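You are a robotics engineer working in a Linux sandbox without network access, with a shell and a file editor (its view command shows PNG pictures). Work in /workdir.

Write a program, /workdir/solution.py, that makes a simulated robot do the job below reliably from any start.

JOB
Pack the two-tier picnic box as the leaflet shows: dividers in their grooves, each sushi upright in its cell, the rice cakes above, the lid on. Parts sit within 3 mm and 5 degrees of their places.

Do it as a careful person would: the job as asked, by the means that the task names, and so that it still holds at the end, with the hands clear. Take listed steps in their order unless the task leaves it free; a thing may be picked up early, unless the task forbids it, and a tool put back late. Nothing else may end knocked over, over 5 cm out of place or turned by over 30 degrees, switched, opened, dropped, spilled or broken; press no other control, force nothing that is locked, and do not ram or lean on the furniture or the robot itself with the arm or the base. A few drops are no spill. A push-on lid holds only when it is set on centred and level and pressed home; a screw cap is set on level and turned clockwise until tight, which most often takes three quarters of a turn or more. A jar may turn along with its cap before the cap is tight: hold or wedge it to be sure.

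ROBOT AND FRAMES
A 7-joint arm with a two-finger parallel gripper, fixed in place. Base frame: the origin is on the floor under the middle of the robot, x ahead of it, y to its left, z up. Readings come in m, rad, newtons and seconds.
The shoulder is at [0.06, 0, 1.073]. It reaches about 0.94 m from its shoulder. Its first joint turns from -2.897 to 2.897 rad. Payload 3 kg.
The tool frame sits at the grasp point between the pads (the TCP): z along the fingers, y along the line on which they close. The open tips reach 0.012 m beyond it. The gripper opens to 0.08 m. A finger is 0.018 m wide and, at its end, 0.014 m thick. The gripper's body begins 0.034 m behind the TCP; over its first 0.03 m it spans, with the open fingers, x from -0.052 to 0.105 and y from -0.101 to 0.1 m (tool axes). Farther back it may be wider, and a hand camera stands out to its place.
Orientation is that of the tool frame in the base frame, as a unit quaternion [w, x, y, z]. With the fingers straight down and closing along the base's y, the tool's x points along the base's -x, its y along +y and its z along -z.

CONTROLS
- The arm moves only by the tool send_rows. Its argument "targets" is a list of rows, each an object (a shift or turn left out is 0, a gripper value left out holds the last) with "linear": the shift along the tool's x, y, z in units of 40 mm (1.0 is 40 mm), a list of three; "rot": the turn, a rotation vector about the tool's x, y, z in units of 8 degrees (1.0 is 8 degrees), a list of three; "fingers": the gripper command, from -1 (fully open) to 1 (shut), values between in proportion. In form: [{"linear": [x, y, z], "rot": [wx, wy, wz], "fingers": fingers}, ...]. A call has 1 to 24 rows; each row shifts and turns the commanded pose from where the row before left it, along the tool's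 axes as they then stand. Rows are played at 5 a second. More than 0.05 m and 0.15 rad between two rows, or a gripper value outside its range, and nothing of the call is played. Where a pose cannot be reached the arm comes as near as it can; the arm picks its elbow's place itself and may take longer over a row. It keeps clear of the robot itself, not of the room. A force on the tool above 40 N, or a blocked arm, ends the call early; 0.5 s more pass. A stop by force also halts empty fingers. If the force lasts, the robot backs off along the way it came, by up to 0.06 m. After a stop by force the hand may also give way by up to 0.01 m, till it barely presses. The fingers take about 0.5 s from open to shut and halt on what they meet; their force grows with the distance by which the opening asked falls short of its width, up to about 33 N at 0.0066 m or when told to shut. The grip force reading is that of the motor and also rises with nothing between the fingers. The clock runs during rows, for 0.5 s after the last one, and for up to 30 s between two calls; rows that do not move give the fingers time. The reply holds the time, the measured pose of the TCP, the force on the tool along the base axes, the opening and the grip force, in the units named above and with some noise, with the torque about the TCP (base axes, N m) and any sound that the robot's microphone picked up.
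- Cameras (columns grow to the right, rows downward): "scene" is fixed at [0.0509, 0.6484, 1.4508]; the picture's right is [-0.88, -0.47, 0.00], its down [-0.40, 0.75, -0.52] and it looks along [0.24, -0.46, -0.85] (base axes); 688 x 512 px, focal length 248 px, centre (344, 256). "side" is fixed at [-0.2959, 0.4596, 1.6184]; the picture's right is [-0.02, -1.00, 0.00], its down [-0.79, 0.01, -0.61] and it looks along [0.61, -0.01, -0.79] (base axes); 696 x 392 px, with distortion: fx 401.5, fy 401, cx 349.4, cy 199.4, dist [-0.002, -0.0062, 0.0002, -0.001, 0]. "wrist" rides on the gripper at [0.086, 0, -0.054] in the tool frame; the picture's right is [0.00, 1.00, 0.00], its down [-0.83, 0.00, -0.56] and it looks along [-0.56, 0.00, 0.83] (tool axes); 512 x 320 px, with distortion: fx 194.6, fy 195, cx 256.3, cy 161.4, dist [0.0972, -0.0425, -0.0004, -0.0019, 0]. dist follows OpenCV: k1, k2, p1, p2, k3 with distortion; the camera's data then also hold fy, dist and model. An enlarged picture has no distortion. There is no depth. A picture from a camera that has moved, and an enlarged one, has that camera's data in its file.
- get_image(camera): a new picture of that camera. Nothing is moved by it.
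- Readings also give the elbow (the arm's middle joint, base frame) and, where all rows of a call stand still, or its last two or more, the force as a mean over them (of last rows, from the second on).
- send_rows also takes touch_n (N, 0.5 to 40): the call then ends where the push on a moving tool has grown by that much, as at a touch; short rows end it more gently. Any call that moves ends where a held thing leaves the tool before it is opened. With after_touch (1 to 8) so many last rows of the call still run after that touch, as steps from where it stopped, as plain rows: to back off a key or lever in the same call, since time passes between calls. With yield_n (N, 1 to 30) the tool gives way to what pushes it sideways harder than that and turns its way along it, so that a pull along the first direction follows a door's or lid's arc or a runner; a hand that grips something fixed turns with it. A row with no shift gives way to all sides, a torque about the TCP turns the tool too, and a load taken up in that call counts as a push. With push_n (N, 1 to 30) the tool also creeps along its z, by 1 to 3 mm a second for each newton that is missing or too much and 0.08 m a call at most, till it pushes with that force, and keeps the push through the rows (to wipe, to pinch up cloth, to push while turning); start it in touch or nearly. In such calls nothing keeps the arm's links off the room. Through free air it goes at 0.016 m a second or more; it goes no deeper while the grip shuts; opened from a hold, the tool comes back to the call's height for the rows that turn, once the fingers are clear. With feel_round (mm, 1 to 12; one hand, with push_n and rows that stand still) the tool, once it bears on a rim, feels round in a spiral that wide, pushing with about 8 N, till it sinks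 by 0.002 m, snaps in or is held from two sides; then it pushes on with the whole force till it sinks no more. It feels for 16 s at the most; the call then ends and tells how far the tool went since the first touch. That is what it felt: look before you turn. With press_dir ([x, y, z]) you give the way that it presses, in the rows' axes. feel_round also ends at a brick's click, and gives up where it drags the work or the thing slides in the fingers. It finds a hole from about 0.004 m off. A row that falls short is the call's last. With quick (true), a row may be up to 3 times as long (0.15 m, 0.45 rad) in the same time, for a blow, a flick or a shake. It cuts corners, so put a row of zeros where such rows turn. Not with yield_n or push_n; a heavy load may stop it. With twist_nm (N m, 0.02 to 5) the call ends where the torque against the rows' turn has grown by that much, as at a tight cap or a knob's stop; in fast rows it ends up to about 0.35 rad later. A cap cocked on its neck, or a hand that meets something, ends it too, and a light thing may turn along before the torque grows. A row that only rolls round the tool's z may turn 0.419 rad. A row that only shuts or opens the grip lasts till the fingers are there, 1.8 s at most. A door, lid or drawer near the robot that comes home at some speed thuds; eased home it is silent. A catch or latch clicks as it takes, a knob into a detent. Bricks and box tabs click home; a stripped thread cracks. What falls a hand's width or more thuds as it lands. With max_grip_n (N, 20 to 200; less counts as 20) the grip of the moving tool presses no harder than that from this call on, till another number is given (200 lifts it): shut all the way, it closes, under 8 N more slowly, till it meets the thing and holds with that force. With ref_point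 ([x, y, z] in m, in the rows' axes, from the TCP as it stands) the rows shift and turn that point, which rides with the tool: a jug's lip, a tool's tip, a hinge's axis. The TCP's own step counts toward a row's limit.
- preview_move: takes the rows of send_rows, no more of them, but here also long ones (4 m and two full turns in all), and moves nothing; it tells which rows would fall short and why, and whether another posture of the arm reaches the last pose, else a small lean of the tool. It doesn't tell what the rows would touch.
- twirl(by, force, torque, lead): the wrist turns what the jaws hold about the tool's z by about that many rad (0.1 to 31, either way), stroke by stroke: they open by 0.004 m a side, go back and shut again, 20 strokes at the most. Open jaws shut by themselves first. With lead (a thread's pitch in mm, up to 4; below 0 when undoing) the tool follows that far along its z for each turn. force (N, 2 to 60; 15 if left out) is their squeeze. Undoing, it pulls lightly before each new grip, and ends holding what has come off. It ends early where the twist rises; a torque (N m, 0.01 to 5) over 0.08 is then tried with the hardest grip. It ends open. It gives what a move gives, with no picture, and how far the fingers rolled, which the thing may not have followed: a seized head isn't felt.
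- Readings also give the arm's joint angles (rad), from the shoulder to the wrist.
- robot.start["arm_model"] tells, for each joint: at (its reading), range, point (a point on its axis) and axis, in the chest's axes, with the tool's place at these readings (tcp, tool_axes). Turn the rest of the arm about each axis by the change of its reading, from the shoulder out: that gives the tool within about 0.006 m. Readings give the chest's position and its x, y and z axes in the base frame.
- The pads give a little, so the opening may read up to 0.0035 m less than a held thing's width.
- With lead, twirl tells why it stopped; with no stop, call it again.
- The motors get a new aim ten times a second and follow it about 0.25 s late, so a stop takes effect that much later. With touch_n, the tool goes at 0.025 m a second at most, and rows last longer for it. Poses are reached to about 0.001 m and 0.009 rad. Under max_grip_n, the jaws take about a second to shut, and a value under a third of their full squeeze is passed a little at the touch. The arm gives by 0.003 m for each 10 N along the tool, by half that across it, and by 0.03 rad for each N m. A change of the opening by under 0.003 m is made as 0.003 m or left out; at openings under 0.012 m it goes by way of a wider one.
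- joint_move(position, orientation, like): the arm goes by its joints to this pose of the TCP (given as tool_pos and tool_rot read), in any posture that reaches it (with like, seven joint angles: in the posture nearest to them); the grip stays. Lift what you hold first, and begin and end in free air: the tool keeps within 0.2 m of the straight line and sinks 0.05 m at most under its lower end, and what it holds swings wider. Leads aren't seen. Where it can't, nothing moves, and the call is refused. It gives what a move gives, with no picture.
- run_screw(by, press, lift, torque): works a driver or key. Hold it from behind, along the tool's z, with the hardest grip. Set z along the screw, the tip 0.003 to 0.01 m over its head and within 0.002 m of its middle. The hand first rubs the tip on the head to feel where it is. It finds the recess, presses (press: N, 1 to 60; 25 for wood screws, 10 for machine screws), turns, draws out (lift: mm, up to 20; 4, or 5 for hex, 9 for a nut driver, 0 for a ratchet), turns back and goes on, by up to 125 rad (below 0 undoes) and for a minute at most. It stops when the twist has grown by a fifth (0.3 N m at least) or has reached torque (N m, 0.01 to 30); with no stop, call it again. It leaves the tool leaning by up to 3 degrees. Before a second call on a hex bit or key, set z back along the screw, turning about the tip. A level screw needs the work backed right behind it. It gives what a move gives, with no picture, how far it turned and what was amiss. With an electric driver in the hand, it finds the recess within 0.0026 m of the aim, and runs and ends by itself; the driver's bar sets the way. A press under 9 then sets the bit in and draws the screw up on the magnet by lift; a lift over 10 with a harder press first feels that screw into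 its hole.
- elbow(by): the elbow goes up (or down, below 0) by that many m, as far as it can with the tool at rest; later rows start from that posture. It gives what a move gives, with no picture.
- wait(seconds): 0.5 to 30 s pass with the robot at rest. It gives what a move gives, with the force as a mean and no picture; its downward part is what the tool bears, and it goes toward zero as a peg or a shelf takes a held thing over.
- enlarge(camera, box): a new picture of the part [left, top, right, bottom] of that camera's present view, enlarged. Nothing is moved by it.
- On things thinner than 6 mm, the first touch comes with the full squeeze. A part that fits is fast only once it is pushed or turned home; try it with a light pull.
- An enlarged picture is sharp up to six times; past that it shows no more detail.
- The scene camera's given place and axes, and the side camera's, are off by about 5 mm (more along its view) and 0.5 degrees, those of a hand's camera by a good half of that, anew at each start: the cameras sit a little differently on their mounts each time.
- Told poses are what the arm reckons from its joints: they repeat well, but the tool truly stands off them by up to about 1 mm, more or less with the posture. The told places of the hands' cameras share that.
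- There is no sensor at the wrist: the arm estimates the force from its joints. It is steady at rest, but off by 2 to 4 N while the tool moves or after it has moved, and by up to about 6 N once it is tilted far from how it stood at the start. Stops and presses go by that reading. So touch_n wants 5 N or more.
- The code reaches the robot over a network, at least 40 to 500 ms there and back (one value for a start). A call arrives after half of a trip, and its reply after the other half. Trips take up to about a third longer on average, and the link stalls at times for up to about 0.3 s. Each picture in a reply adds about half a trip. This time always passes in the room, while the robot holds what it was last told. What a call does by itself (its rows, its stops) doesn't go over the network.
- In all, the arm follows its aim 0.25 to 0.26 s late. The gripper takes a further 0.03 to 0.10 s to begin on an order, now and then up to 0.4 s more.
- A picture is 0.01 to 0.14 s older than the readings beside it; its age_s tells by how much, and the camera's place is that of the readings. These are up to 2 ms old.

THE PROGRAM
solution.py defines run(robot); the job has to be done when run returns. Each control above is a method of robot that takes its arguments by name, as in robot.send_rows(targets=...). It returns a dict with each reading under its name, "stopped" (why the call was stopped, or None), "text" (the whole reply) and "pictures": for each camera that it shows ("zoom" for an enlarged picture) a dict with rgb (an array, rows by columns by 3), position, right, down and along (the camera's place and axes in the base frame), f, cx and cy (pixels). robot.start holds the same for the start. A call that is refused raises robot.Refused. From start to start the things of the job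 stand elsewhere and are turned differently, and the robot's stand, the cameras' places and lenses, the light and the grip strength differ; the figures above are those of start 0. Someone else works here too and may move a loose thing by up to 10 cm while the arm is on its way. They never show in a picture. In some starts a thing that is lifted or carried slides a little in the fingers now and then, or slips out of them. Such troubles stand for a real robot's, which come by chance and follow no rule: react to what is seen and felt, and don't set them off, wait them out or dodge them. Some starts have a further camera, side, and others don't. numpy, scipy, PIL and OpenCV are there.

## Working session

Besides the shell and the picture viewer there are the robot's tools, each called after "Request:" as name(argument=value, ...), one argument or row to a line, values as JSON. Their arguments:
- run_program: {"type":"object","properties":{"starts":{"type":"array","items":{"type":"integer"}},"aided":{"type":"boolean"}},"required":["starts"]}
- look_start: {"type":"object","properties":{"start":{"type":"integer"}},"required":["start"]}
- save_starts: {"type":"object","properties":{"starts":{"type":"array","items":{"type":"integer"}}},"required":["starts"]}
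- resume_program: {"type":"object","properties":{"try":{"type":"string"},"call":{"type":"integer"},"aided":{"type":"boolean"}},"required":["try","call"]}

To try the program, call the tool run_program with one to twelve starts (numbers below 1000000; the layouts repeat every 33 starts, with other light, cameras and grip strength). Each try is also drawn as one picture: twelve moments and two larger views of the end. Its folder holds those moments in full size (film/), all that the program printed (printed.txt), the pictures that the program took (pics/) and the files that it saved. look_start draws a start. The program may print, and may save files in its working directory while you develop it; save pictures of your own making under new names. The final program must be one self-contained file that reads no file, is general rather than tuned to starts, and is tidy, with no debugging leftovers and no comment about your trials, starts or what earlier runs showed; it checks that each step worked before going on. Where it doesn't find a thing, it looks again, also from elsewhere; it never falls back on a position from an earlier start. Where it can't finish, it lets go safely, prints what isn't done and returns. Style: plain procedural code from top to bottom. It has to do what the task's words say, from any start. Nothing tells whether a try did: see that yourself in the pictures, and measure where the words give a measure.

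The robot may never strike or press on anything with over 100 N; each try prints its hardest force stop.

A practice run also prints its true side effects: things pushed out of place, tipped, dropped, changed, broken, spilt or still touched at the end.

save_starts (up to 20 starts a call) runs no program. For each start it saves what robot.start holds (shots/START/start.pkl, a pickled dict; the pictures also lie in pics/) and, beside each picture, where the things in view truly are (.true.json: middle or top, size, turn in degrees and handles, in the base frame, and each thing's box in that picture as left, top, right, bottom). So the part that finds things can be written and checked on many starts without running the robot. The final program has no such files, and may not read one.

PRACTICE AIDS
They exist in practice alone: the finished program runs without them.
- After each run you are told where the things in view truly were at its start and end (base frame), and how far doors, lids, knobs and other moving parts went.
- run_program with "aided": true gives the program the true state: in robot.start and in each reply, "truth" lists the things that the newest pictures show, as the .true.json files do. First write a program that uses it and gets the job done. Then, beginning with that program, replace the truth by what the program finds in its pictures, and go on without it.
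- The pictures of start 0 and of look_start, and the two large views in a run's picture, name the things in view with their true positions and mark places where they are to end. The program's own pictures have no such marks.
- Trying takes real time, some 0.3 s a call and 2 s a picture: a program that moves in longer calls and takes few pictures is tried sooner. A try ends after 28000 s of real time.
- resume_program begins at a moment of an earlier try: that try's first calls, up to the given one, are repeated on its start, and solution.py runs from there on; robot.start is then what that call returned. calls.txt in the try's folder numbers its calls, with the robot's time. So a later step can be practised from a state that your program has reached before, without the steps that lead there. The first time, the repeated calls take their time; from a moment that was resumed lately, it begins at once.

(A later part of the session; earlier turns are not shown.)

```bash
cd /workdir; cat dev/p7.py
```

```text
# ---------------------------------------------------------------- planning grips

@dataclass
class Grip:
    cost: float
    tool: np.ndarray        # the tool's pose in the thing's frame
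    wide: float             # the openings for coming near, for holding and for letting go
    hold: float
    release: float


@dataclass
class Target:
    host: object            # a tier, or None for the table
    place: np.ndarray       # in the host's frame
    level: float = 0.0      # how far above the place the finger tips have to stay


# Each shape of food: the height at which it is held, and the three openings, in mm.
FOOD_GRIPS = {'dome': (14, 48, 33.6, 37), 'roll': (20, 48, 33.6, 37), 'cake': (10, 58, 43.3, 48)}

# A divider is held this far (mm) from one end, which then lies right under the camera.
CAMERA_ASIDE = 86
LEANS = np.array([hand(0, lean * DEG) for lean in range(-54, 39, 2)])


def grip_at(cost, point, contact, rotation, openings):
    """A grip that has a point of the thing at a contact point of the tool (both in mm)."""
    return Grip(cost, pose((point - rotation @ contact) * MM, rotation), *np.array(openings) * MM)


def list_grips(kind):
    grips, leans = [], np.array([0, -6, 6, -12, 12, -18, 18, -24, 24]) * DEG
    if kind in FOOD:
        waist, *openings = FOOD_GRIPS[FOOD[kind][2]]
        steep = np.array([side * angle for angle in range(32, 170, 8) for side in (1, -1)]) * DEG
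        for lean, aside, depth in product(np.r_[leans, steep], (0, 4, -4), (8, 5)):
            cost = 0.1 * abs(aside) + 0.1 * (8 - depth) + 0.3 * abs(lean)
            grips.append(grip_at(cost, [0, 0, waist], [aside, 0, depth], hand(0, lean), openings))
    elif kind in DIVIDER_LENGTH:
        for lean in leans:
            point = [CAMERA_ASIDE - DIVIDER_LENGTH[kind] / 2 / MM, 0, 24]
            grips.append(grip_at(abs(lean), point, [0, 0, 0], hand(0, lean), (14, 0, 12)))
    elif kind == 'lid':
        for lean in leans:
            grips.append(grip_at(abs(lean), [0, 0, 19], [0, 0, 5], hand(0, lean), (34, 0, 26)))
            grips.append(grip_at(abs(lean) + 1, [0, 0, 19], [0, 0, 5], hand(np.pi / 2, lean), (76, 0, 72)))
    else:
        for (x, y, cost), way, lean, roll in product(((0, -80.5, 0), (-92.5, 0, 0.3)), (1, -1), leans, (0, 4, 8)):
            along = np.array([-y, x, 0]) / np.hypot(x, y)
            rotation = turn(along * roll * DEG) @ hand(bearing(way * along), lean)
            grips.append(grip_at(cost + 2 * abs(lean) + 0.2 * roll, [x, y, 44], [0, 0, 2], rotation, (22, 0, 16)))
    roomy = [grip for grip in grips
             if box_distance(hand_boxes(grip.wide)[4:], apply(inverse(grip.tool), SURFACES[kind])) > 4 * MM]
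    return sorted(roomy, key=lambda grip: grip.cost)


GRIPS = {kind: list_grips(kind) for kind in SURFACES}


def odd_food_grips(thing):
    """Shallow and slanting grips, for a piece of food that lies where there is little room."""
    back = inverse(thing.place)
    body, middle = apply(thing.place, BODIES[FOOD[thing.kind][2]]) - centre(thing), centre(thing)
    for heading, lean, roll in product(range(0, 360, 10), (0, 15, -15, 30, 45), (0, 10, -10)):
        rotation = hand(heading * DEG, lean * DEG) @ turn([roll * DEG, 0, 0])
        local = body @ rotation
        for aside, depth in product({0, 6 * np.sign(lean)}, (8, 11, 14, 17, 20)):
            points = local + np.array([aside, 0, depth]) * MM
            points = points[(np.abs(points[:, 0]) < 8.5 * MM) & (points[:, 2] < 10.5 * MM)]
            if len(points) < 4 or np.ptp(points[:, 1]) < np.ptp(local[:, 1]) - 2.2 * MM:
                continue
            left, right = (points[side * points[:, 1] > (side * points[:, 1]).max() - 0.8 * MM] for side in (1, -1))
            width, skew = np.ptp(points[:, 1]), angle_between(left.mean(0) - right.mean(0), np.array([0, 1, 0]))
            if skew < 17 * DEG:
                offset = np.array([aside * MM, (left[:, 1].max() + right[:, 1].min()) / -2, depth * MM])
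                cost = 2 + 0.3 * (np.ptp(local[:, 1]) - width) / MM + 0.12 * depth + 6 * skew
                yield Grip(cost, back @ pose(middle - rotation @ offset, rotation),
                           width + 6 * MM, width + 1.2 * MM, width + 4 * MM)


def odd_divider_grips():
    """Grips on a fallen divider: by its faces from above or below, which rights it, or by its edges."""
    for along, lean in product((0, 15, -15, 30, -30, 45, -45, 60, -60), np.array([0, 10, -10, 20, -20]) * DEG):
        cost = abs(along) / 30 + 2 * abs(lean)
        for roll, depth in product((0, 12, -12, 24, -24), (12, 8)):
            for height, over, extra in ((23.6 - depth, 0, 0), (depth, 180, 6)):
                rotation = turn([(over + roll) * DEG, 0, 0]) @ hand(0, lean)
                yield grip_at(cost + extra + abs(roll) / 20 + 4 / depth, [along, 0, height], [0, 0, 12], rotation, (20, 0, 12))
        for side in (1, -1) if abs(lean) < 15 * DEG else ():
            rotation = turn([side * np.pi / 2, 0, 0]) @ hand(0, lean)
            yield grip_at(cost + 3, [along, 0, 11.8], [9 * np.sign(lean), 0, 14.5], rotation, (32, 0, 27))


def likenesses(kind):
    """The turns about the upright that leave a thing as it is."""
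    return np.array([pose([0, 0, 0], spin(angle * DEG)) for angle in range(0, 360, 4 if kind in FOOD else 180)])


def target_place(target):
    return target.place if target.host is None else target.host.place @ target.place


def set_poses(kind, target, grip):
    """Tool poses that set a thing on its target, and their costs; food may be let go a little above it."""
    place = target_place(target)
    tools = pose(place[:3, 3], np.eye(3)) @ likenesses(kind) @ pose([0, 0, 0], place[:3, :3]) @ grip
    if kind not in FOOD:
        return tools, np.zeros(len(tools))
    least = max(0.5 * MM, place[2, 3] + target.level - lowest(tools[0], hand_boxes(0.04)[:1]))
    drops = np.repeat(least + np.array([0, 2, 5, 9]) * MM, len(tools))
    tools = np.tile(tools, (4, 1, 1))
    tools[:, 2, 3] += drops
    return tools, 0.25 * drops / MM


def hindrances(thing, target):
    """The points that the hand has to keep clear of at a target."""
    passed = things('long', 'short') if target.level else []
    return around(obstacles(thing, *passed), target_place(target)[:3, 3])


def surroundings(thing):
    """The points that the hand has to keep clear of at a thing, with the boards beneath or beside it."""
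    points = around(obstacles(thing), centre(thing))
    if thing.kind not in FOOD and not thing.astray:
        return points
    boards = sheet_points([56 * MM] * 2, now.table + 9.5 * MM, 4 * MM) + centre(thing) * [1, 1, 0]
    if thing.kind not in FOOD or bottom(thing.kind, thing.place) < now.table + 4 * MM:
        boards = boards[colour_at('board', boards) > 0.5]
    return np.vstack([points, boards])


def plan(thing, target):
    """The best way to take a thing so that it can be set on its target, as (cost, its pose, grip)."""
    here, there = surroundings(thing), hindrances(thing, target)
    places, best = thing.place @ likenesses(thing.kind), (np.inf, None, None)
    for grip in GRIPS[thing.kind]:
        tools, costs = set_poses(thing.kind, target, grip.tool)
        easiest = grip.cost + np.min(strain(tools) + costs)
        if easiest >= best[0]:
            continue
        cost, index = best_tool(places @ grip.tool, 0, grip.wide, here, 5 * MM, MM, best[0] - easiest)
        if index is not None:
            total = best_tool(tools, costs + cost + grip.cost, grip.release, there, 3.5 * MM, 0.8 * MM, best[0])[0]
            best = min(best, (total, places[index], grip), key=lambda option: option[0])
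    return best


# ---------------------------------------------------------------- taking and setting down

def backed(tool, distance):
    return nudged(tool, [0, 0, -distance, 0, 0, 0])


def rise(height):
    follow([within_reach(tool) for tool in line(now.tool, raised(now.tool, height), 0.015)])


def drop_held():
    """Note that the held thing has left the fingers."""
    thing, now.held = now.held, None
    relocate(thing, pose([*(now.tool @ inverse(now.grip))[:2, 3], now.table], thing.place[:3, :3]))
    thing.astray = True
    raise Trouble(f'the {thing.kind} piece is not in the fingers')


def check_grip():
    """See whether the held thing is still there, and how it sits in the fingers."""
    thing, edges, spread = now.held, model(now.held.kind), FREE / 4
    if now.opening < MM:
        drop_held()
    picture = take(apply(carried(), hull(thing.kind, 10 * MM)))
    if thing.kind in FOOD:
        spread = [3 * MM, 0.3 * MM, 3 * MM, 0, 8 * DEG, 0]
        if abs(now.grip[2, 1]) < 0.05:
            edges = squashed_model(thing.kind, now.opening + 0.5 * MM)
    elif thing.kind in DIVIDER_LENGTH:
        spread = [0, 0.3 * MM, 0, 0, 0, 0.5 * DEG]
    place, share = fit([picture], edges, carried(), spread, np.r_[10 * MM, FINE])
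    if thing.kind in FOOD:
        if share < 0.35 and overlap([picture], thing.kind, carried(), True) < 0.5:
            drop_held()
        change = inverse(carried()) @ place
        if share < 0.6 or length(apply(change, FOOD_MIDDLE) - FOOD_MIDDLE) < 4.5 * MM and tilt(change) < 14 * DEG:
            return
    if share > 0.35:
        now.grip = inverse(place) @ now.tool


def match_end(tier):
    """Measure the held divider's near end against the tier's wall beneath it."""
    side = np.sign(apply(now.grip, now.mount[:3, 3])[0])
    end, half = np.array([side * DIVIDER_LENGTH[now.held.kind] / 2, 0, DIVIDER_HEIGHT - 2 * MM]), side * np.array([0, MM, 0])
    picture = take(apply(carried(), end + slab([18 * MM] * 2, -35 * MM, 0)))
    place = fit([picture], lambda eye: [edge(end - half, end + half, 'yellowness', 0.1 * MM)], carried(),
                [5 * MM, 0, 0, 0, 0, 0], FINE)[0]
    now.grip = inverse(place) @ now.tool
    cover(picture, apply(place, hull(now.held.kind, MM)), picture.open_view, 0)
    relocate(tier, fit([picture], tier_edges, tier.place, [2 * MM, 2 * MM, 0, 0, 0, 0], FINE[1:])[0])


def square_up():
    """Stand the held divider on its rack again, which levels it in the fingers."""
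    tool = now.held.home @ now.grip
    travel(raised(tool, 0.05))
    follow(line(now.tool, raised(tool, -2 * MM), 0.004), touch_n=10)
    rise(0.05)


def squeezing():
    """Whether the grip force shows something between the fingers; it is read till its noise has evened out."""
    total = 0.0
    for _ in range(12):
        keep(now.robot.wait(seconds=0.5))
        total += now.squeeze - 0.33
        if abs(total) > 0.9:
            break
    return total > 0


def close_softly(grip):
    """Shut the fingers just enough to bear a piece of food: close to it first, then by their smallest step."""
    for tighter in np.arange(5) * MM:
        set_opening(grip.hold + 0.85 * MM - tighter)
        set_opening(now.opening - 2.1 * MM)
        if squeezing():
            return
        set_opening(grip.wide)
    follow(line(now.tool, backed(now.tool, 0.04), 0.015))
    raise Trouble('the fingers find nothing to hold')


def light_touch(tool):
    """The least push that the arm can tell from its own error, which grows as the hand leans."""
    return 8 + 10 * angle_between(tool[:3, 2], -UP)


def reach_in(thing, tool):
    """Bring the open fingers down round a thing."""
    if not (follow(line(now.tool, backed(tool, 0.025), 0.02))
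            or follow(line(now.tool, tool, 0.005), touch_n=light_touch(tool))):
        settle(tool)
    if miss(tool)[0] > 2 * MM:
        follow(line(now.tool, backed(tool, 0.04), 0.015))
        raise Trouble(f'the fingers meet something beside the {thing.kind} piece')


def hold(thing, grip):
    """Shut the fingers on a thing and lift it."""
    if thing.kind in FOOD:
        close_softly(grip)
    else:
        set_opening(grip.hold)
    thing.host, now.held, now.grip, now.release = None, thing, inverse(thing.place) @ now.tool, grip.release
    if thing.kind in FOOD and abs(now.grip[2, 1]) < 0.05:
        now.grip[:3, 3] -= now.grip[:3, 1] * (now.grip[:3, 1] @ now.grip[:3, 3])
    if thing.kind in DIVIDER_LENGTH and thing.astray:
        axis = np.round(now.grip[:3, 1])
        now.grip[:3, :3] = turn(shortest_turn(now.grip[:3, 1], axis)) @ now.grip[:3, :3]
        contact = apply(grip.tool, [0, 0, 12 * MM])
        now.grip[:3, 3] = contact - now.grip[:3, 2] * 12 * MM
    rise(0.035)
    check_grip()


def pick(thing, place, grip, pictures):
    """Take a thing, after a last look from just above it."""
    travel(backed(place @ grip.tool, 0.04), grip.wide)
    if not thing.astray:
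        last, edges = look(thing), model(thing.kind)
        if fit([last], edges, place, [MM, MM, 0, 0, 0, 0], FINE[[1, 1]])[1] < 0.3:
            raise Trouble(f'the {thing.kind} piece is not where it was')
        place = fit([*pictures, last], edges, place, [5 * MM] * 3 + [0] * 3 if thing.kind in FOOD else FLAT / 4, FINE[1:])[0]
        thing.home = place if thing.host is None else thing.home
    relocate(thing, place)
    reach_in(thing, place @ grip.tool)
    hold(thing, grip)


def set_pose(target):
    """The best tool pose for setting the held thing on its target."""
    tools, costs = set_poses(now.held.kind, target, now.grip)
    index = best_tool(tools, costs, now.release, hindrances(now.held, target), 3.5 * MM, 0.3 * MM, spare=0)[1]
    if index is None:
        raise Trouble(f'the {now.held.kind} piece cannot be set down as it is held')
    return tools[index]


def let_go():
    relocate(now.held, carried())
    now.held = None
    if set_opening(now.release):
        set_opening(now.release)
    follow([within_reach(tool) for tool in line(now.tool, backed(now.tool, 0.012), 0.006)])
    rise(0.05)


def hover(target):
    """Bring the held thing just over its target, and make sure of both."""
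    def over():
        tool = set_pose(target)
        foot = bottom(now.held.kind, tool @ inverse(now.grip))
        rim = now.table + 0.035 if target.host is None else target.host.place[2, 3] + TIER_HEIGHT
        return raised(tool, rim + (14 * MM if now.held.kind in FOOD else 20 * MM) - foot)

    # The lid hides what is beneath it, so its tier has been measured beforehand.
    blind = target.host is None or now.held.kind == 'lid'
    if blind or now.held.kind in FOOD:
        travel(over())
    if not blind and not (now.held.kind in FOOD and unmoved(target.host)):
        track(target.host, over())
        travel(over())
    check_grip()
    if now.held.kind in DIVIDER_LENGTH and target.host is not None:
        match_end(target.host)


def set_down(target):
    """Carry the held thing to its target and let it go there."""
    thing, kind = now.held, now.held.kind
    for attempt, aside in enumerate(np.array([0, 0] if kind in BOX else [0, 0, 1, -1, 2, -2]) * MM):
        hover(target)
        tool = set_pose(target)
        tool = raised(tool, 2 * abs(aside)) if kind in FOOD else nudged(tool, [0, aside, 0, 0, 0, 0])
        above = within_reach(raised(tool, now.tool[2, 3] - tool[2, 3] - 5 * MM))
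< truncated lines 329-514 >
...take it by its upper edge."""
    half = max(lid_halves(lid), key=lambda half: apply(inverse(half), centre(thing))[1])
    along = apply(inverse(half), centre(thing))[0]
    rotations = [hand(heading, lean * DEG) for heading, lean in product((0, np.pi), (0, 6, -6, 12, -12))]
    tools = np.array([half @ pose([along, -21 * MM, 1.3 * MM - lowest(pose([0, 0, 0], rotation), hand_boxes(0)[:1])], rotation)
                      for rotation in rotations])
    points = around(obstacles(lid, thing), centre(lid))
    index = best_tool(tools, 0, 0.06, np.vstack([points, points - 28 * MM * half[:3, 1]]), 0.02, 2 * MM)[1]
    if index is None:
        raise Trouble('the handle of the lid is out of reach')

    def at(aside, height):
        return pose(tools[index][:3, 3] + (aside * half[:3, 1] + height * UP) * MM, tools[index][:3, :3])

    travel(at(26, 35), 0.06)
    follow(line(now.tool, at(26, -4), 0.003), touch_n=6)
    level = (now.tool - at(26, 0))[2, 3] / MM + 1.3
    for aside, height, step in ((26, 0, 2), (0, 0, 3), (4, 0, 2), (4, 18.5, 6), (28.5, 18.5, 8)):
        follow(line(now.tool, at(aside, level + height), step * MM))
    thing.place = facing(half @ pose([along, 7.5 * MM, 0], np.eye(3)), thing.place[:3, 1])
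    hold(thing, Grip(0, inverse(thing.place) @ now.tool, 0.06, 0, 12 * MM))


def right_divider(thing):
    """Take the next step toward standing a fallen divider on its rack."""
    lid = things('lid')[0]
    local = apply(inverse(lid.place), centre(thing))
    if tilt(thing.place) < 50 * DEG and np.all(np.abs(local - [0, 0, 21 * MM]) < np.array([25, 22, 7]) * MM):
        examine(lid)
        push_upright(thing, lid)
        return put_away()
    roll = np.arctan2(thing.place[2, 1], thing.place[2, 2])
    if abs(abs(roll) - np.pi / 2) < 15 * DEG:
        thing.place = turned_about_middle(thing.kind, thing.place, [np.sign(roll) * np.pi / 2 - roll, 0, 0])
    place, grip = easiest_grip(thing, odd_divider_grips(), thing.place[None])
    if grip is None:
        return nudge(thing, 25 * MM)
    by_edges = abs(grip.tool[2, 1]) > 0.9
    if by_edges or grip.tool[2, 2] > 0:
        if not (handle_in_reach(lid) or lid.host or over_box(centre(thing))):
            return fetch_lid(lid)
        examine(lid)
    tool = place @ grip.tool
    travel(backed(tool, 0.04), grip.wide)
    if by_edges:
        follow(line(now.tool, backed(tool, 0.012), 0.01))
        settle(backed(tool, 0.012))
        if follow(line(now.tool, backed(tool, -7 * MM), 0.002), touch_n=6):
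            follow([raised(now.tool, 1.2 * MM)])
    else:
        reach_in(thing, tool)
    hold(thing, grip)
    if by_edges:
        tip_over_handle(lid)
    elif grip.tool[2, 2] < 0:
        put_away()
    else:
        lay_flat(lid)


def lay_flat(lid):
    """Set the held divider down aslant on the lid, so that it falls flat."""
    slant = pose([0, 45 * MM, 2 * MM], turn([-14 * DEG, 0, 0])) @ pose([0, 0, DIVIDER_HEIGHT], turn([np.pi, 0, 0]))
    tools = np.array([half @ slant @ twin @ now.grip for half, twin in product(lid_halves(lid), likenesses(now.held.kind))])
    index = best_tool(tools, 0, 0.04, around(obstacles(), centre(lid)), 0.01, 2 * MM)[1]
    if index is None:
        raise Trouble('the lid is out of reach')
    travel(raised(tools[index], 0.03))
    follow(line(now.tool, tools[index], 0.004), touch_n=8)
    now.release = 0.03
    let_go()


# ---------------------------------------------------------------- the job

DIVIDER_TOP = 25.2 * MM
GROOVE_DOUBT = 4.5 * MM     # a divider that has missed its grooves is farther off than this
PATIENCE = 40

# The leaflet's steps: what goes in which tier, where (mm; x to the right, y to the back) and how turned.
STEPS = [
    ('long', 'lower', 0, 26, 8, 0), ('long', 'lower', 0, -26, 8, 0),
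    ('short', 'lower', -30, 0, 8, 90), ('short', 'lower', 30, 0, 8, 90),
    ('tuna', 'lower', -60, -52, 8, 0), ('tuna', 'lower', 60, 52, 8, 0),
    ('salmon', 'lower', -60, 52, 8, 0), ('salmon', 'lower', 60, -52, 8, 0),
    ('plum', 'lower', 0, 0, 8, 0),
    ('cucumber', 'lower', -60, 0, 8, 0), ('cucumber', 'lower', 60, 0, 8, 0),
    ('egg', 'lower', 0, 52, 8, 0), ('egg', 'lower', 0, -52, 8, 0),
    ('upper', 'lower', 0, 0, 47, 0),
    ('plain', 'upper', 0, 0, 8, 90),
    ('pink', 'upper', -45, 37, 8, 0), ('pink', 'upper', -45, -37, 8, 0),
    ('green', 'upper', 45, 37, 8, 0), ('green', 'upper', 45, -37, 8, 0),
    ('lid', 'upper', 0, 0, 47, 0),
]


def step_target(step):
    kind, tier, x, y, z, angle = step
    level = DIVIDER_TOP if kind in FOOD and tier == 'lower' else 0.0
    return Target(things(tier)[0], pose(np.array([x, y, z]) * MM, spin(angle * DEG)), level)


def open_steps():
    return [step for step in STEPS if step not in now.packed or not now.packed[step].checked]


def choose(kind):
    """The loose thing of this kind that is nearest to the robot."""
    if not loose(kind) and kind in DIVIDER_LENGTH:
        find_dividers()
    look_round(lambda: loose(kind))
    if not loose(kind):
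        if kind not in DIVIDER_LENGTH:
            now.things.append(Thing(kind, pose(now.outline.mean(0), np.eye(3)), astray=True))
        raise Trouble(f'no {kind} piece is to be seen')
    return min(loose(kind), key=lambda thing: length(centre(thing) - now.shoulder))


def grooves_in_reach(place, but=()):
    """Whether the dividers that are left could be set into the lower tier if it stood so."""
    tier, known = things('lower')[0], now.things
    old, now.things = tier.place, [thing for thing in known if thing not in but]
    relocate(tier, place)
    reached = all(plan(loose(step[0])[0], step_target(step))[0] < 3.5 for step in STEPS[:4]
                  if step not in now.packed and loose(step[0]))
    now.things = known
    relocate(tier, old)
    return reached


def nearer_places(tier):
    """Places at which the lower tier's grooves are in reach, the easiest first, as (cost, pose, food in the way)."""
    toward, box, options = unit((now.shoulder - centre(tier)) * [1, 1, 0]), extent('lower')[None], []
    fixed = around(obstacles(*stack(tier), *things(*FOOD)), centre(tier), 0.25, 0.25)
    ways = np.r_[-60:61:20, 90:271:45] * DEG
    for shift, way, angle in product(np.arange(0, 100, 7.5) * MM, ways, range(-25, 26, 5)):
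        place = pose(tier.place[:3, 3] + shift * spin(way) @ toward, spin(angle * DEG) @ tier.place[:3, :3])
        food = [thing for thing in loose(*FOOD) if box_distance(box, apply(inverse(place), [centre(thing)])) < 28 * MM]
        cost = abs(shift - 0.03) / 0.045 + 0.3 * abs(wrap(way)) + abs(angle) / 60 + len(food) + 5 * (shift > 0.046)
        options.append((cost, place, food))
    for cost, place, food in sorted(options, key=lambda option: option[0]):
        if box_distance(box, apply(inverse(place), fixed)) > 9 * MM and all(
                grooves_in_reach(pose(place[:3, 3] - spare * toward, place[:3, :3]), food) for spare in (6 * MM, 0)):
            ring = apply(place, ring_points(TIER_HALF + 5 * MM, 8 * MM, 4 * MM))
            for thing in food:
                ring = ring[np.linalg.norm(ring - centre(thing), axis=1) > 0.03]
            yield cost + 60 * max(0, colour_at('wood', ring).mean() - 0.02), place, food


def bring_near(tier):
    """Shift the lower tier a little if its grooves are out of reach, clearing food out of the way."""
    options = [] if grooves_in_reach(tier.place) else list(islice(nearer_places(tier), 50))
    if not options:
        return
    _, place, food = min(options, key=lambda option: option[0])
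    for thing in food:
        restage(thing, examine(thing))
        if thing.astray:
            raise Trouble(f'the {thing.kind} piece is in the way')
    pictures = examine(tier)
    carry(tier, Target(None, raised(place, (tier.place - place)[2, 3])), pictures)
    examine(tier)


def inspect(thing, target):
    """Measure a thing that has been set in its place. Returns whether it shows as it should."""
    host, pictures = target.host, []
    headings = across(thing, (-30, 0, 30)) if thing.kind in DIVIDER_LENGTH else None
    for _ in range(1 if thing.kind in FOOD else 2):
        travel(viewpoint(centre(thing), 0.17 if thing.kind in FOOD else 0.25, 15 * DEG,
                         headings, pictures, [thing]), FULL_OPENING)
        pictures.append(look(host))
    if thing.kind not in (*TIERS, 'lid') and not refit(host, pictures):
        return False
    start, edges, spread = thing.place, model(thing.kind), [3 * MM] * 3 + [2 * DEG] * 3
    if thing.kind in FOOD:
        pictures, start = [look(thing, 14 * MM)], pose(start[:3, 3], np.eye(3))
        edges, spread = packed_model(thing.kind), [10 * MM, 10 * MM, 0, 0, 0, 0]
    thing.place, share = fit(pictures, edges, start, spread, np.r_[10 * MM, FINE])
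    if thing.kind in DOME_COLOURS and share > 0.5:
        return tilt(fit(pictures, edges, thing.place, [10 * MM, 10 * MM, 0, 25 * DEG, 25 * DEG, 0], FINE)[0]) < 11 * DEG
    return share > 0.5


def adjust(thing, target):
    """Check a thing in its place, and slide or press it home if it is a little off."""
    for attempt in range(5 if thing.kind in FOOD else 3):
        if not inspect(thing, target):
            break
        goal, box = target_place(target), corners(*extent(thing.kind))
        shift = (goal - thing.place)[:3, 3] * [1, 1, 0]
        proud = np.max((apply(thing.place, box) - apply(goal, box))[:, 2])
        top = extent(thing.kind)[1] * UP
        if thing.kind in FOOD:
            thing.checked = length(shift) < (1.7 * MM if attempt < 3 else 2.6 * MM)
        else:
            thing.checked = max(length(shift), proud) < ((2.1 + 0.4 * attempt) * MM if thing.kind in BOX else GROOVE_DOUBT)
        if thing.checked:
            thing.place = thing.place if thing.kind in FOOD else goal
            return
        if thing.kind in TIERS:
            axis = np.argmax(np.abs(shift @ thing.place[:3, :2]))
            top[axis] = TIER_RED_HALF[axis] * np.sign((now.shoulder - centre(thing)) @ thing.place[:3, axis])
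        gain, depth = (1.2, 3.6 + 0.2 * attempt) if thing.kind in FOOD else (thing.kind in BOX, 3)
        drag(thing, apply(thing.place, top), gain * shift, depth * MM)
        thing.place = goal
    now.packed = {step: other for step, other in now.packed.items() if other is not thing}
    thing.host, thing.astray = None, True
    raise Trouble(f'the {thing.kind} piece does not sit right')


def landed(thing):
    """Count a fallen thing as packed if it has come to lie in or, for food, near its place."""
    due, box, seen = open_steps()[0], corners(*extent(thing.kind)), thing.place
    for step in STEPS:
        if step[:2] == (thing.kind, due[1]) and step not in now.packed:
            target = step_target(step)
            goal = target_place(target)
            if thing.kind in FOOD:
                near = length(centre(thing) - apply(goal, FOOD_MIDDLE)) < 20 * MM
                if near:
                    thing.place = pose([*centre(thing)[:2], goal[2, 3]], np.eye(3))
                    near = tilt(seen) < (75 if thing.kind in DOME_COLOURS else 15) * DEG and inspect(thing, target)
                    thing.place = thing.place if near else seen
            else:
                near = np.abs(apply(facing(seen, goal[:3, 1]), box) - apply(goal, box)).max() < (
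                    2 * MM if thing.kind in BOX else GROOVE_DOUBT)
                if near:
                    relocate(thing, goal)
            if near:
                thing.host, thing.astray, thing.checked = target.host, False, thing.kind not in FOOD
                now.packed[step] = thing
                return True
    return False


def recover(thing):
    """Find a thing that has gone astray, and take the next step toward having it stand as usual."""
    last, pictures = centre(thing), seek(thing)
    placed, close = landed(thing), min(length((point - centre(things('lower')[0]))[:2]) for point in (last, centre(thing))) < 0.17
    if close and (thing.kind in FOOD or not placed):
        for (kind, tier, *_), other in now.packed.items():
            other.checked &= kind not in FOOD or tier == 'lower' and things('upper')[0].host is not None
    if placed:
        return
    if thing.kind in DIVIDER_LENGTH:
        right_divider(thing)
    elif thing.kind in FOOD and (over_box(centre(thing)) or tilt(thing.place) > 35 * DEG):
        restage(thing, pictures)
    elif thing.kind in FOOD:
        thing.astray = False
    elif thing.host is not None or tilt(thing.place) < 2 * DEG and thing.place[2, 3] < now.table + 12 * MM:
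        level = pose(thing.place[:3, 3], spin(bearing(thing.place[:3, 0])))
        relocate(thing, fit(pictures, model(thing.kind), level, LEVEL, FINE)[0])
        thing.astray = False
    else:
        carry(thing, Target(None, thing.home), pictures)


def pack(step):
    """Do one step of the leaflet, or check it anew."""
    target = step_target(step)
    if step not in now.packed:
        if step[0] in ('long', 'short'):
            bring_near(target.host)
        if step[0] == 'lid':
            examine(target.host)
        thing = choose(step[0])
        pictures = examine(thing)
        bearable = 11 if thing.home is None else 1000
        if thing.kind in FOOD and (tilt(thing.place) > 35 * DEG or plan(thing, target)[0] > bearable):
            return restage(thing, pictures)
        carry(thing, target, pictures)
        now.packed[step] = thing
    adjust(now.packed[step], target)


def advance():
    """Do what is due: free the hand, see to what has gone astray, or go on with the leaflet."""
    strays = [thing for thing in now.things if thing.astray]
    if now.outline is None:
        survey()
    elif now.held is not None:
        put_away()
    elif strays:
        recover(max(strays, key=lambda thing: centre(thing)[2]))
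    elif STEPS[-1] not in now.packed and any(lid.host for lid in things('lid')):
        lid = things('lid')[0]
        carry(lid, Target(None, lid.home), examine(lid))
    else:
        pack(open_steps()[0])


def give_up():
    """Lower what is still held till it touches down, and let go."""
    if now.held is not None:
        follow(line(now.tool, raised(now.tool, now.table - now.tool[2, 3]), 0.005), touch_n=8)
        let_go()


def work():
    """Advance, whatever goes wrong on the way, for as long as headway is made."""
    tries = most = 0
    while open_steps():
        try:
            advance()
        except (Trouble, now.robot.Refused) as trouble:
            print(f'Trying again: {trouble}.')
            tries += 1
        done = len(STEPS) - len(open_steps())
        tries, most = (0, done) if done > most else (tries + 1, most)
        if tries > PATIENCE:
            raise Stuck('no headway is made')


def run(robot):
    now.packed, now.outline, now.held = {}, None, None
    try:
        begin(robot)
        work()
    except Stuck as reason:
        print(f'Stopped: {reason}. Not done: {", ".join(step[0] for step in open_steps())}.')
        give_up()
    rise(0.08)
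```

```bash
cd /workdir; sed -n 322,516p dev/p7.py
```

```text
    """Carry the held thing to its target and let it go there."""
    thing, kind = now.held, now.held.kind
    for attempt, aside in enumerate(np.array([0, 0] if kind in BOX else [0, 0, 1, -1, 2, -2]) * MM):
        hover(target)
        tool = set_pose(target)
        tool = raised(tool, 2 * abs(aside)) if kind in FOOD else nudged(tool, [0, aside, 0, 0, 0, 0])
        above = within_reach(raised(tool, now.tool[2, 3] - tool[2, 3] - 5 * MM))
        if kind in FOOD:
            if not follow(line(now.tool, above, 0.01) + line(above, tool, 0.005), touch_n=light_touch(tool)):
                settle(tool, 0.3 * MM)
            seated = miss(tool)[0] < 2 * MM
        else:
            settle(above)
            stopped = (follow(line(now.tool, raised(tool, 6 * MM), 0.003), touch_n=10)
                       or follow(line(now.tool, raised(tool, -8 * MM), 0.0015), touch_n=10))
            slack = 2.5 * MM if kind in BOX else 5 * MM if target.host is None else 8 * MM
            if kind in TIERS and (attempt or target.host is None):
                slack = 13 * MM  # the camera cannot tell how far a tier has slid down in the fingers
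            seated = stopped and now.tool[2, 3] - tool[2, 3] < slack
        if seated:
            let_go()
            offset = inverse(target_place(target)) @ thing.place
            relocate(thing, target_place(target) if kind not in FOOD else raised(thing.place, -offset[2, 3]))
            thing.host, thing.astray = target.host, False
            return
        rise(above[2, 3] - now.tool[2, 3] + (35 * MM if kind in DIVIDER_LENGTH else 5 * MM))
        check_grip()
        if kind in DIVIDER_LENGTH and target.host is not None:
            square_up()
    raise Trouble(f'the {kind} piece does not go into its place')


def carry(thing, target, pictures):
    """Take a thing that these pictures show, and set it on its target."""
    _, place, grip = plan(thing, target)
    if grip is None:
        raise Trouble(f'the {thing.kind} piece cannot be taken')
    pick(thing, place, grip, pictures)
    set_down(target)


def stances(grip):
    """The ways that a held piece of food can be turned by leaning the hand, the most upright first."""
    return sorted(LEANS @ grip[:3, :3].T, key=lambda rotation: -rotation[2, 2])


def put_away():
    """Set what is held back where it stood; food, as nearly upright as can be, or a flat divider on a free spot."""
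    thing = now.held
    if thing.kind not in FOOD and abs(now.grip[2, 1]) < 0.9:
        set_down(Target(None, thing.home))
        return find_dividers() if thing.kind in DIVIDER_LENGTH else None
    spot = free_spot(carried()[:3, 3])
    for rotation in stances(now.grip) if thing.kind in FOOD else [carried()[:3, :3]]:
        target = Target(None, pose(spot - (SURFACES[thing.kind] @ rotation[2]).min() * UP, rotation))
        tools, costs = set_poses(thing.kind, target, now.grip)
        if best_tool(tools, costs, now.release, hindrances(thing, target), 3.5 * MM, 2 * MM)[1] is not None:
            set_down(target)
            thing.astray = thing.kind not in FOOD
            return
    raise Trouble(f'the {thing.kind} piece cannot be set down as it is held')


def easiest_grip(thing, grips, places):
    """The easiest of these grips on a thing in one of these poses, as (its pose, grip)."""
    points, best = surroundings(thing), (np.inf, None, None)
    for grip in sorted(grips, key=lambda grip: grip.cost):
        if grip.cost < best[0]:
            extra = grip.cost + (tilt(stances(grip.tool)[0]) / (6 * DEG) if len(places) > 1 else 0)
            cost, index = best_tool(places @ grip.tool, extra, grip.wide, points, 4 * MM, 0.8 * MM, best[0])
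            if index is not None:
                best = cost, places[index], grip
    return best[1:]


def drag(thing, top, shift, depth):
    """Press the shut fingers lightly on a point on top of a thing, and slide it over what it lies on."""
    tools = np.array([pose(top - depth * UP - hand(heading, lean) @ [9 * MM * np.sign(lean), 0, 12 * MM], hand(heading, lean))
                      for heading, lean in product(np.arange(0, 360, 10) * DEG, np.arange(-30, 31, 6) * DEG)])
    beneath = things(*DIVIDER_LENGTH) if thing.host is not None and thing.kind not in TIERS else []
    points = around(obstacles(thing, *beneath), top)
    index = best_tool(tools, 0, 0, np.vstack([points, points - shift]), 8 * MM, MM)[1]
    if index is None:
        raise Trouble(f'the fingers do not get at the {thing.kind} piece')
    tool = tools[index]
    travel(within_reach(raised(tool, 0.025)), 0)
    follow(line(now.tool, raised(tool, depth + 6 * MM), 0.01))
    settle(raised(tool, depth + 6 * MM))
    if thing.kind in DIVIDER_LENGTH and thing.astray:
        follow(line(now.tool, raised(tool, -8 * MM), 0.003), touch_n=5)
        tool = raised(now.tool, -1.2 * MM)
    moved = pose(tool[:3, 3] + shift, tool[:3, :3])
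    follow(line(now.tool, tool, 0.002) + [tool] + line(tool, moved, max(MM, length(shift) / 8)) + [moved],
           touch_n=12 if thing.kind in FOOD else 25)
    rise(0.025)


def nudge(thing, distance):
    """Slide a thing that cannot be taken to where there is more room round it."""
    body = apply(thing.place, SURFACES[thing.kind])
    middle = centre(thing)
    points = around(obstacles(thing), middle, 0.13, 0.13)
    points = points[points[:, 2] > body[:, 2].min() + 5 * MM][::2, :2]

    def crowding(shift):
        gaps = np.linalg.norm(points[:, None] - (body[::7] + shift)[:, :2], axis=2).min(1, initial=1)
        return np.sum(np.exp(-gaps / (10 * MM))) + 20 * length(middle + shift - now.shoulder)

    shift = min(distance * circle(1.0, 0.0, count=12)[0], key=crowding)
    thing.astray = True
    if thing.kind in FOOD:
        drag(thing, np.r_[middle[:2], body[:, 2].max()], shift, 3.6 * MM)
    else:
        drag(thing, middle + 3 * MM * UP + 0.3 * shift, shift, 0)


STROKE = [(-7, -6), (-7, 4), (0, 4), (5, 4.5), (9, 5), (13, 6), (17, 7.5), (21, 9)]


def roll_over(thing):
    """Stroke the top of a toppled piece with the shut fingers, so that it rolls toward upright."""
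    way = -unit(thing.place[:3, 2] * [1, 1, 0])
    top = np.r_[centre(thing)[:2], apply(thing.place, SURFACES[thing.kind])[:, 2].max()]
    points, best = around(obstacles(thing), top), (np.inf, None)
    for heading, lean in product(np.arange(0, 360, 30) * DEG, np.arange(-24, 25, 6) * DEG):
        rotation = hand(bearing(way) + heading, lean)
        tip = rotation @ [9 * MM * np.sign(lean), 0, 12 * MM]
        path = [pose(top + (ahead * way - depth * UP) * MM - tip, rotation) for ahead, depth in STROKE]
        free = [tool for tool in path if clearance(tool, 0, points) > MM and strain(tool) < np.inf]
        cost = strain(path[0]) + 8 * abs(lean) + 2 * abs(np.sin(heading)) - len(free)
        if len(free) > 2 and cost < best[0]:
            best = cost, free
    if best[1] is None:
        return nudge(thing, 8 * MM)
    path = best[1]
    travel(within_reach(raised(path[0], 0.025)), 0)
    follow(line(now.tool, raised(path[0], 6 * MM), 0.01))
    settle(raised(path[0], 6 * MM))
    follow([tool for a, b in zip([now.tool, *path], path) for tool in line(a, b, 0.003)] + path[-1:], touch_n=14)
    rise(0.025)


def restage(thing, pictures):
    """Move a piece of food to where it is easier to take, and stand it up."""
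    place, grip = easiest_grip(thing, GRIPS[thing.kind], thing.place @ likenesses(thing.kind))
    if grip is None and thing.kind in DOME_COLOURS and tilt(thing.place) > 20 * DEG:
        return roll_over(thing)
    if grip is None:
        place, grip = easiest_grip(thing, odd_food_grips(thing), thing.place[None])
    if grip is None:
        return nudge(thing, 8 * MM if over_box(centre(thing)) else 20 * MM)
    pick(thing, place, grip, pictures)
    put_away()


# ---------------------------------------------------------------- standing a fallen divider up

def lid_halves(lid):
    """The lid's frame at the top of its plate, for the two sides of its handle."""
    return raised(lid.place, LID_TOP) @ likenesses('lid')


def handle_in_reach(lid):
    """Whether the upright hand can work on both sides of the lid's handle."""
    tools = [[half @ pose([0, 25 * MM, 0], hand(heading)) for heading in (0, np.pi)] for half in lid_halves(lid)]
    return np.isfinite(strain(np.array(tools))).any(1).all()


def fetch_lid(lid):
    """Rest the lid on the box for the time being, where its handle is within reach."""
    tier = max(set(things(*TIERS)) & set(stack(things('lower')[0])), key=lambda tier: tier.place[2, 3])
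    examine(tier)
    carry(lid, Target(tier, raised(np.eye(4), TIER_PITCH)), examine(lid))


def tip_over_handle(lid):
    """Rest the flat divider on the corner of the lid's handle and let go: it tips, and leans on the handle."""
    thing = now.held
    rest = pose([0, HANDLE_HALF[1] - 9.5 * MM + DIVIDER_HEIGHT, HANDLE_TOP - LID_TOP + DIVIDER_THICKNESS / 2],
                turn([np.pi / 2, 0, 0]))
    tools = np.array([half @ rest @ twin @ now.grip for half, twin in product(lid_halves(lid), likenesses(thing.kind))])
    index = best_tool(tools, 0, FULL_OPENING, around(obstacles(lid), centre(lid)), 0.02, 2 * MM)[1]
    if index is None or not (handle_in_reach(lid) or lid.host):
        raise Trouble('the handle of the lid is out of reach')
    travel(raised(tools[index], 0.03))
    check_grip()
    follow(line(now.tool, raised(tools[index], -9 * MM), 0.002), touch_n=6)
    follow([raised(now.tool, 0.8 * MM)])
    let_go()


def push_upright(thing, lid):
    """Push the foot of a leaning divider up to the lid's handle, and take it by its upper edge."""
    half = max(lid_halves(lid), key=lambda half: apply(inverse(half), centre(thing))[1])
    along = apply(inverse(half), centre(thing))[0]
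```

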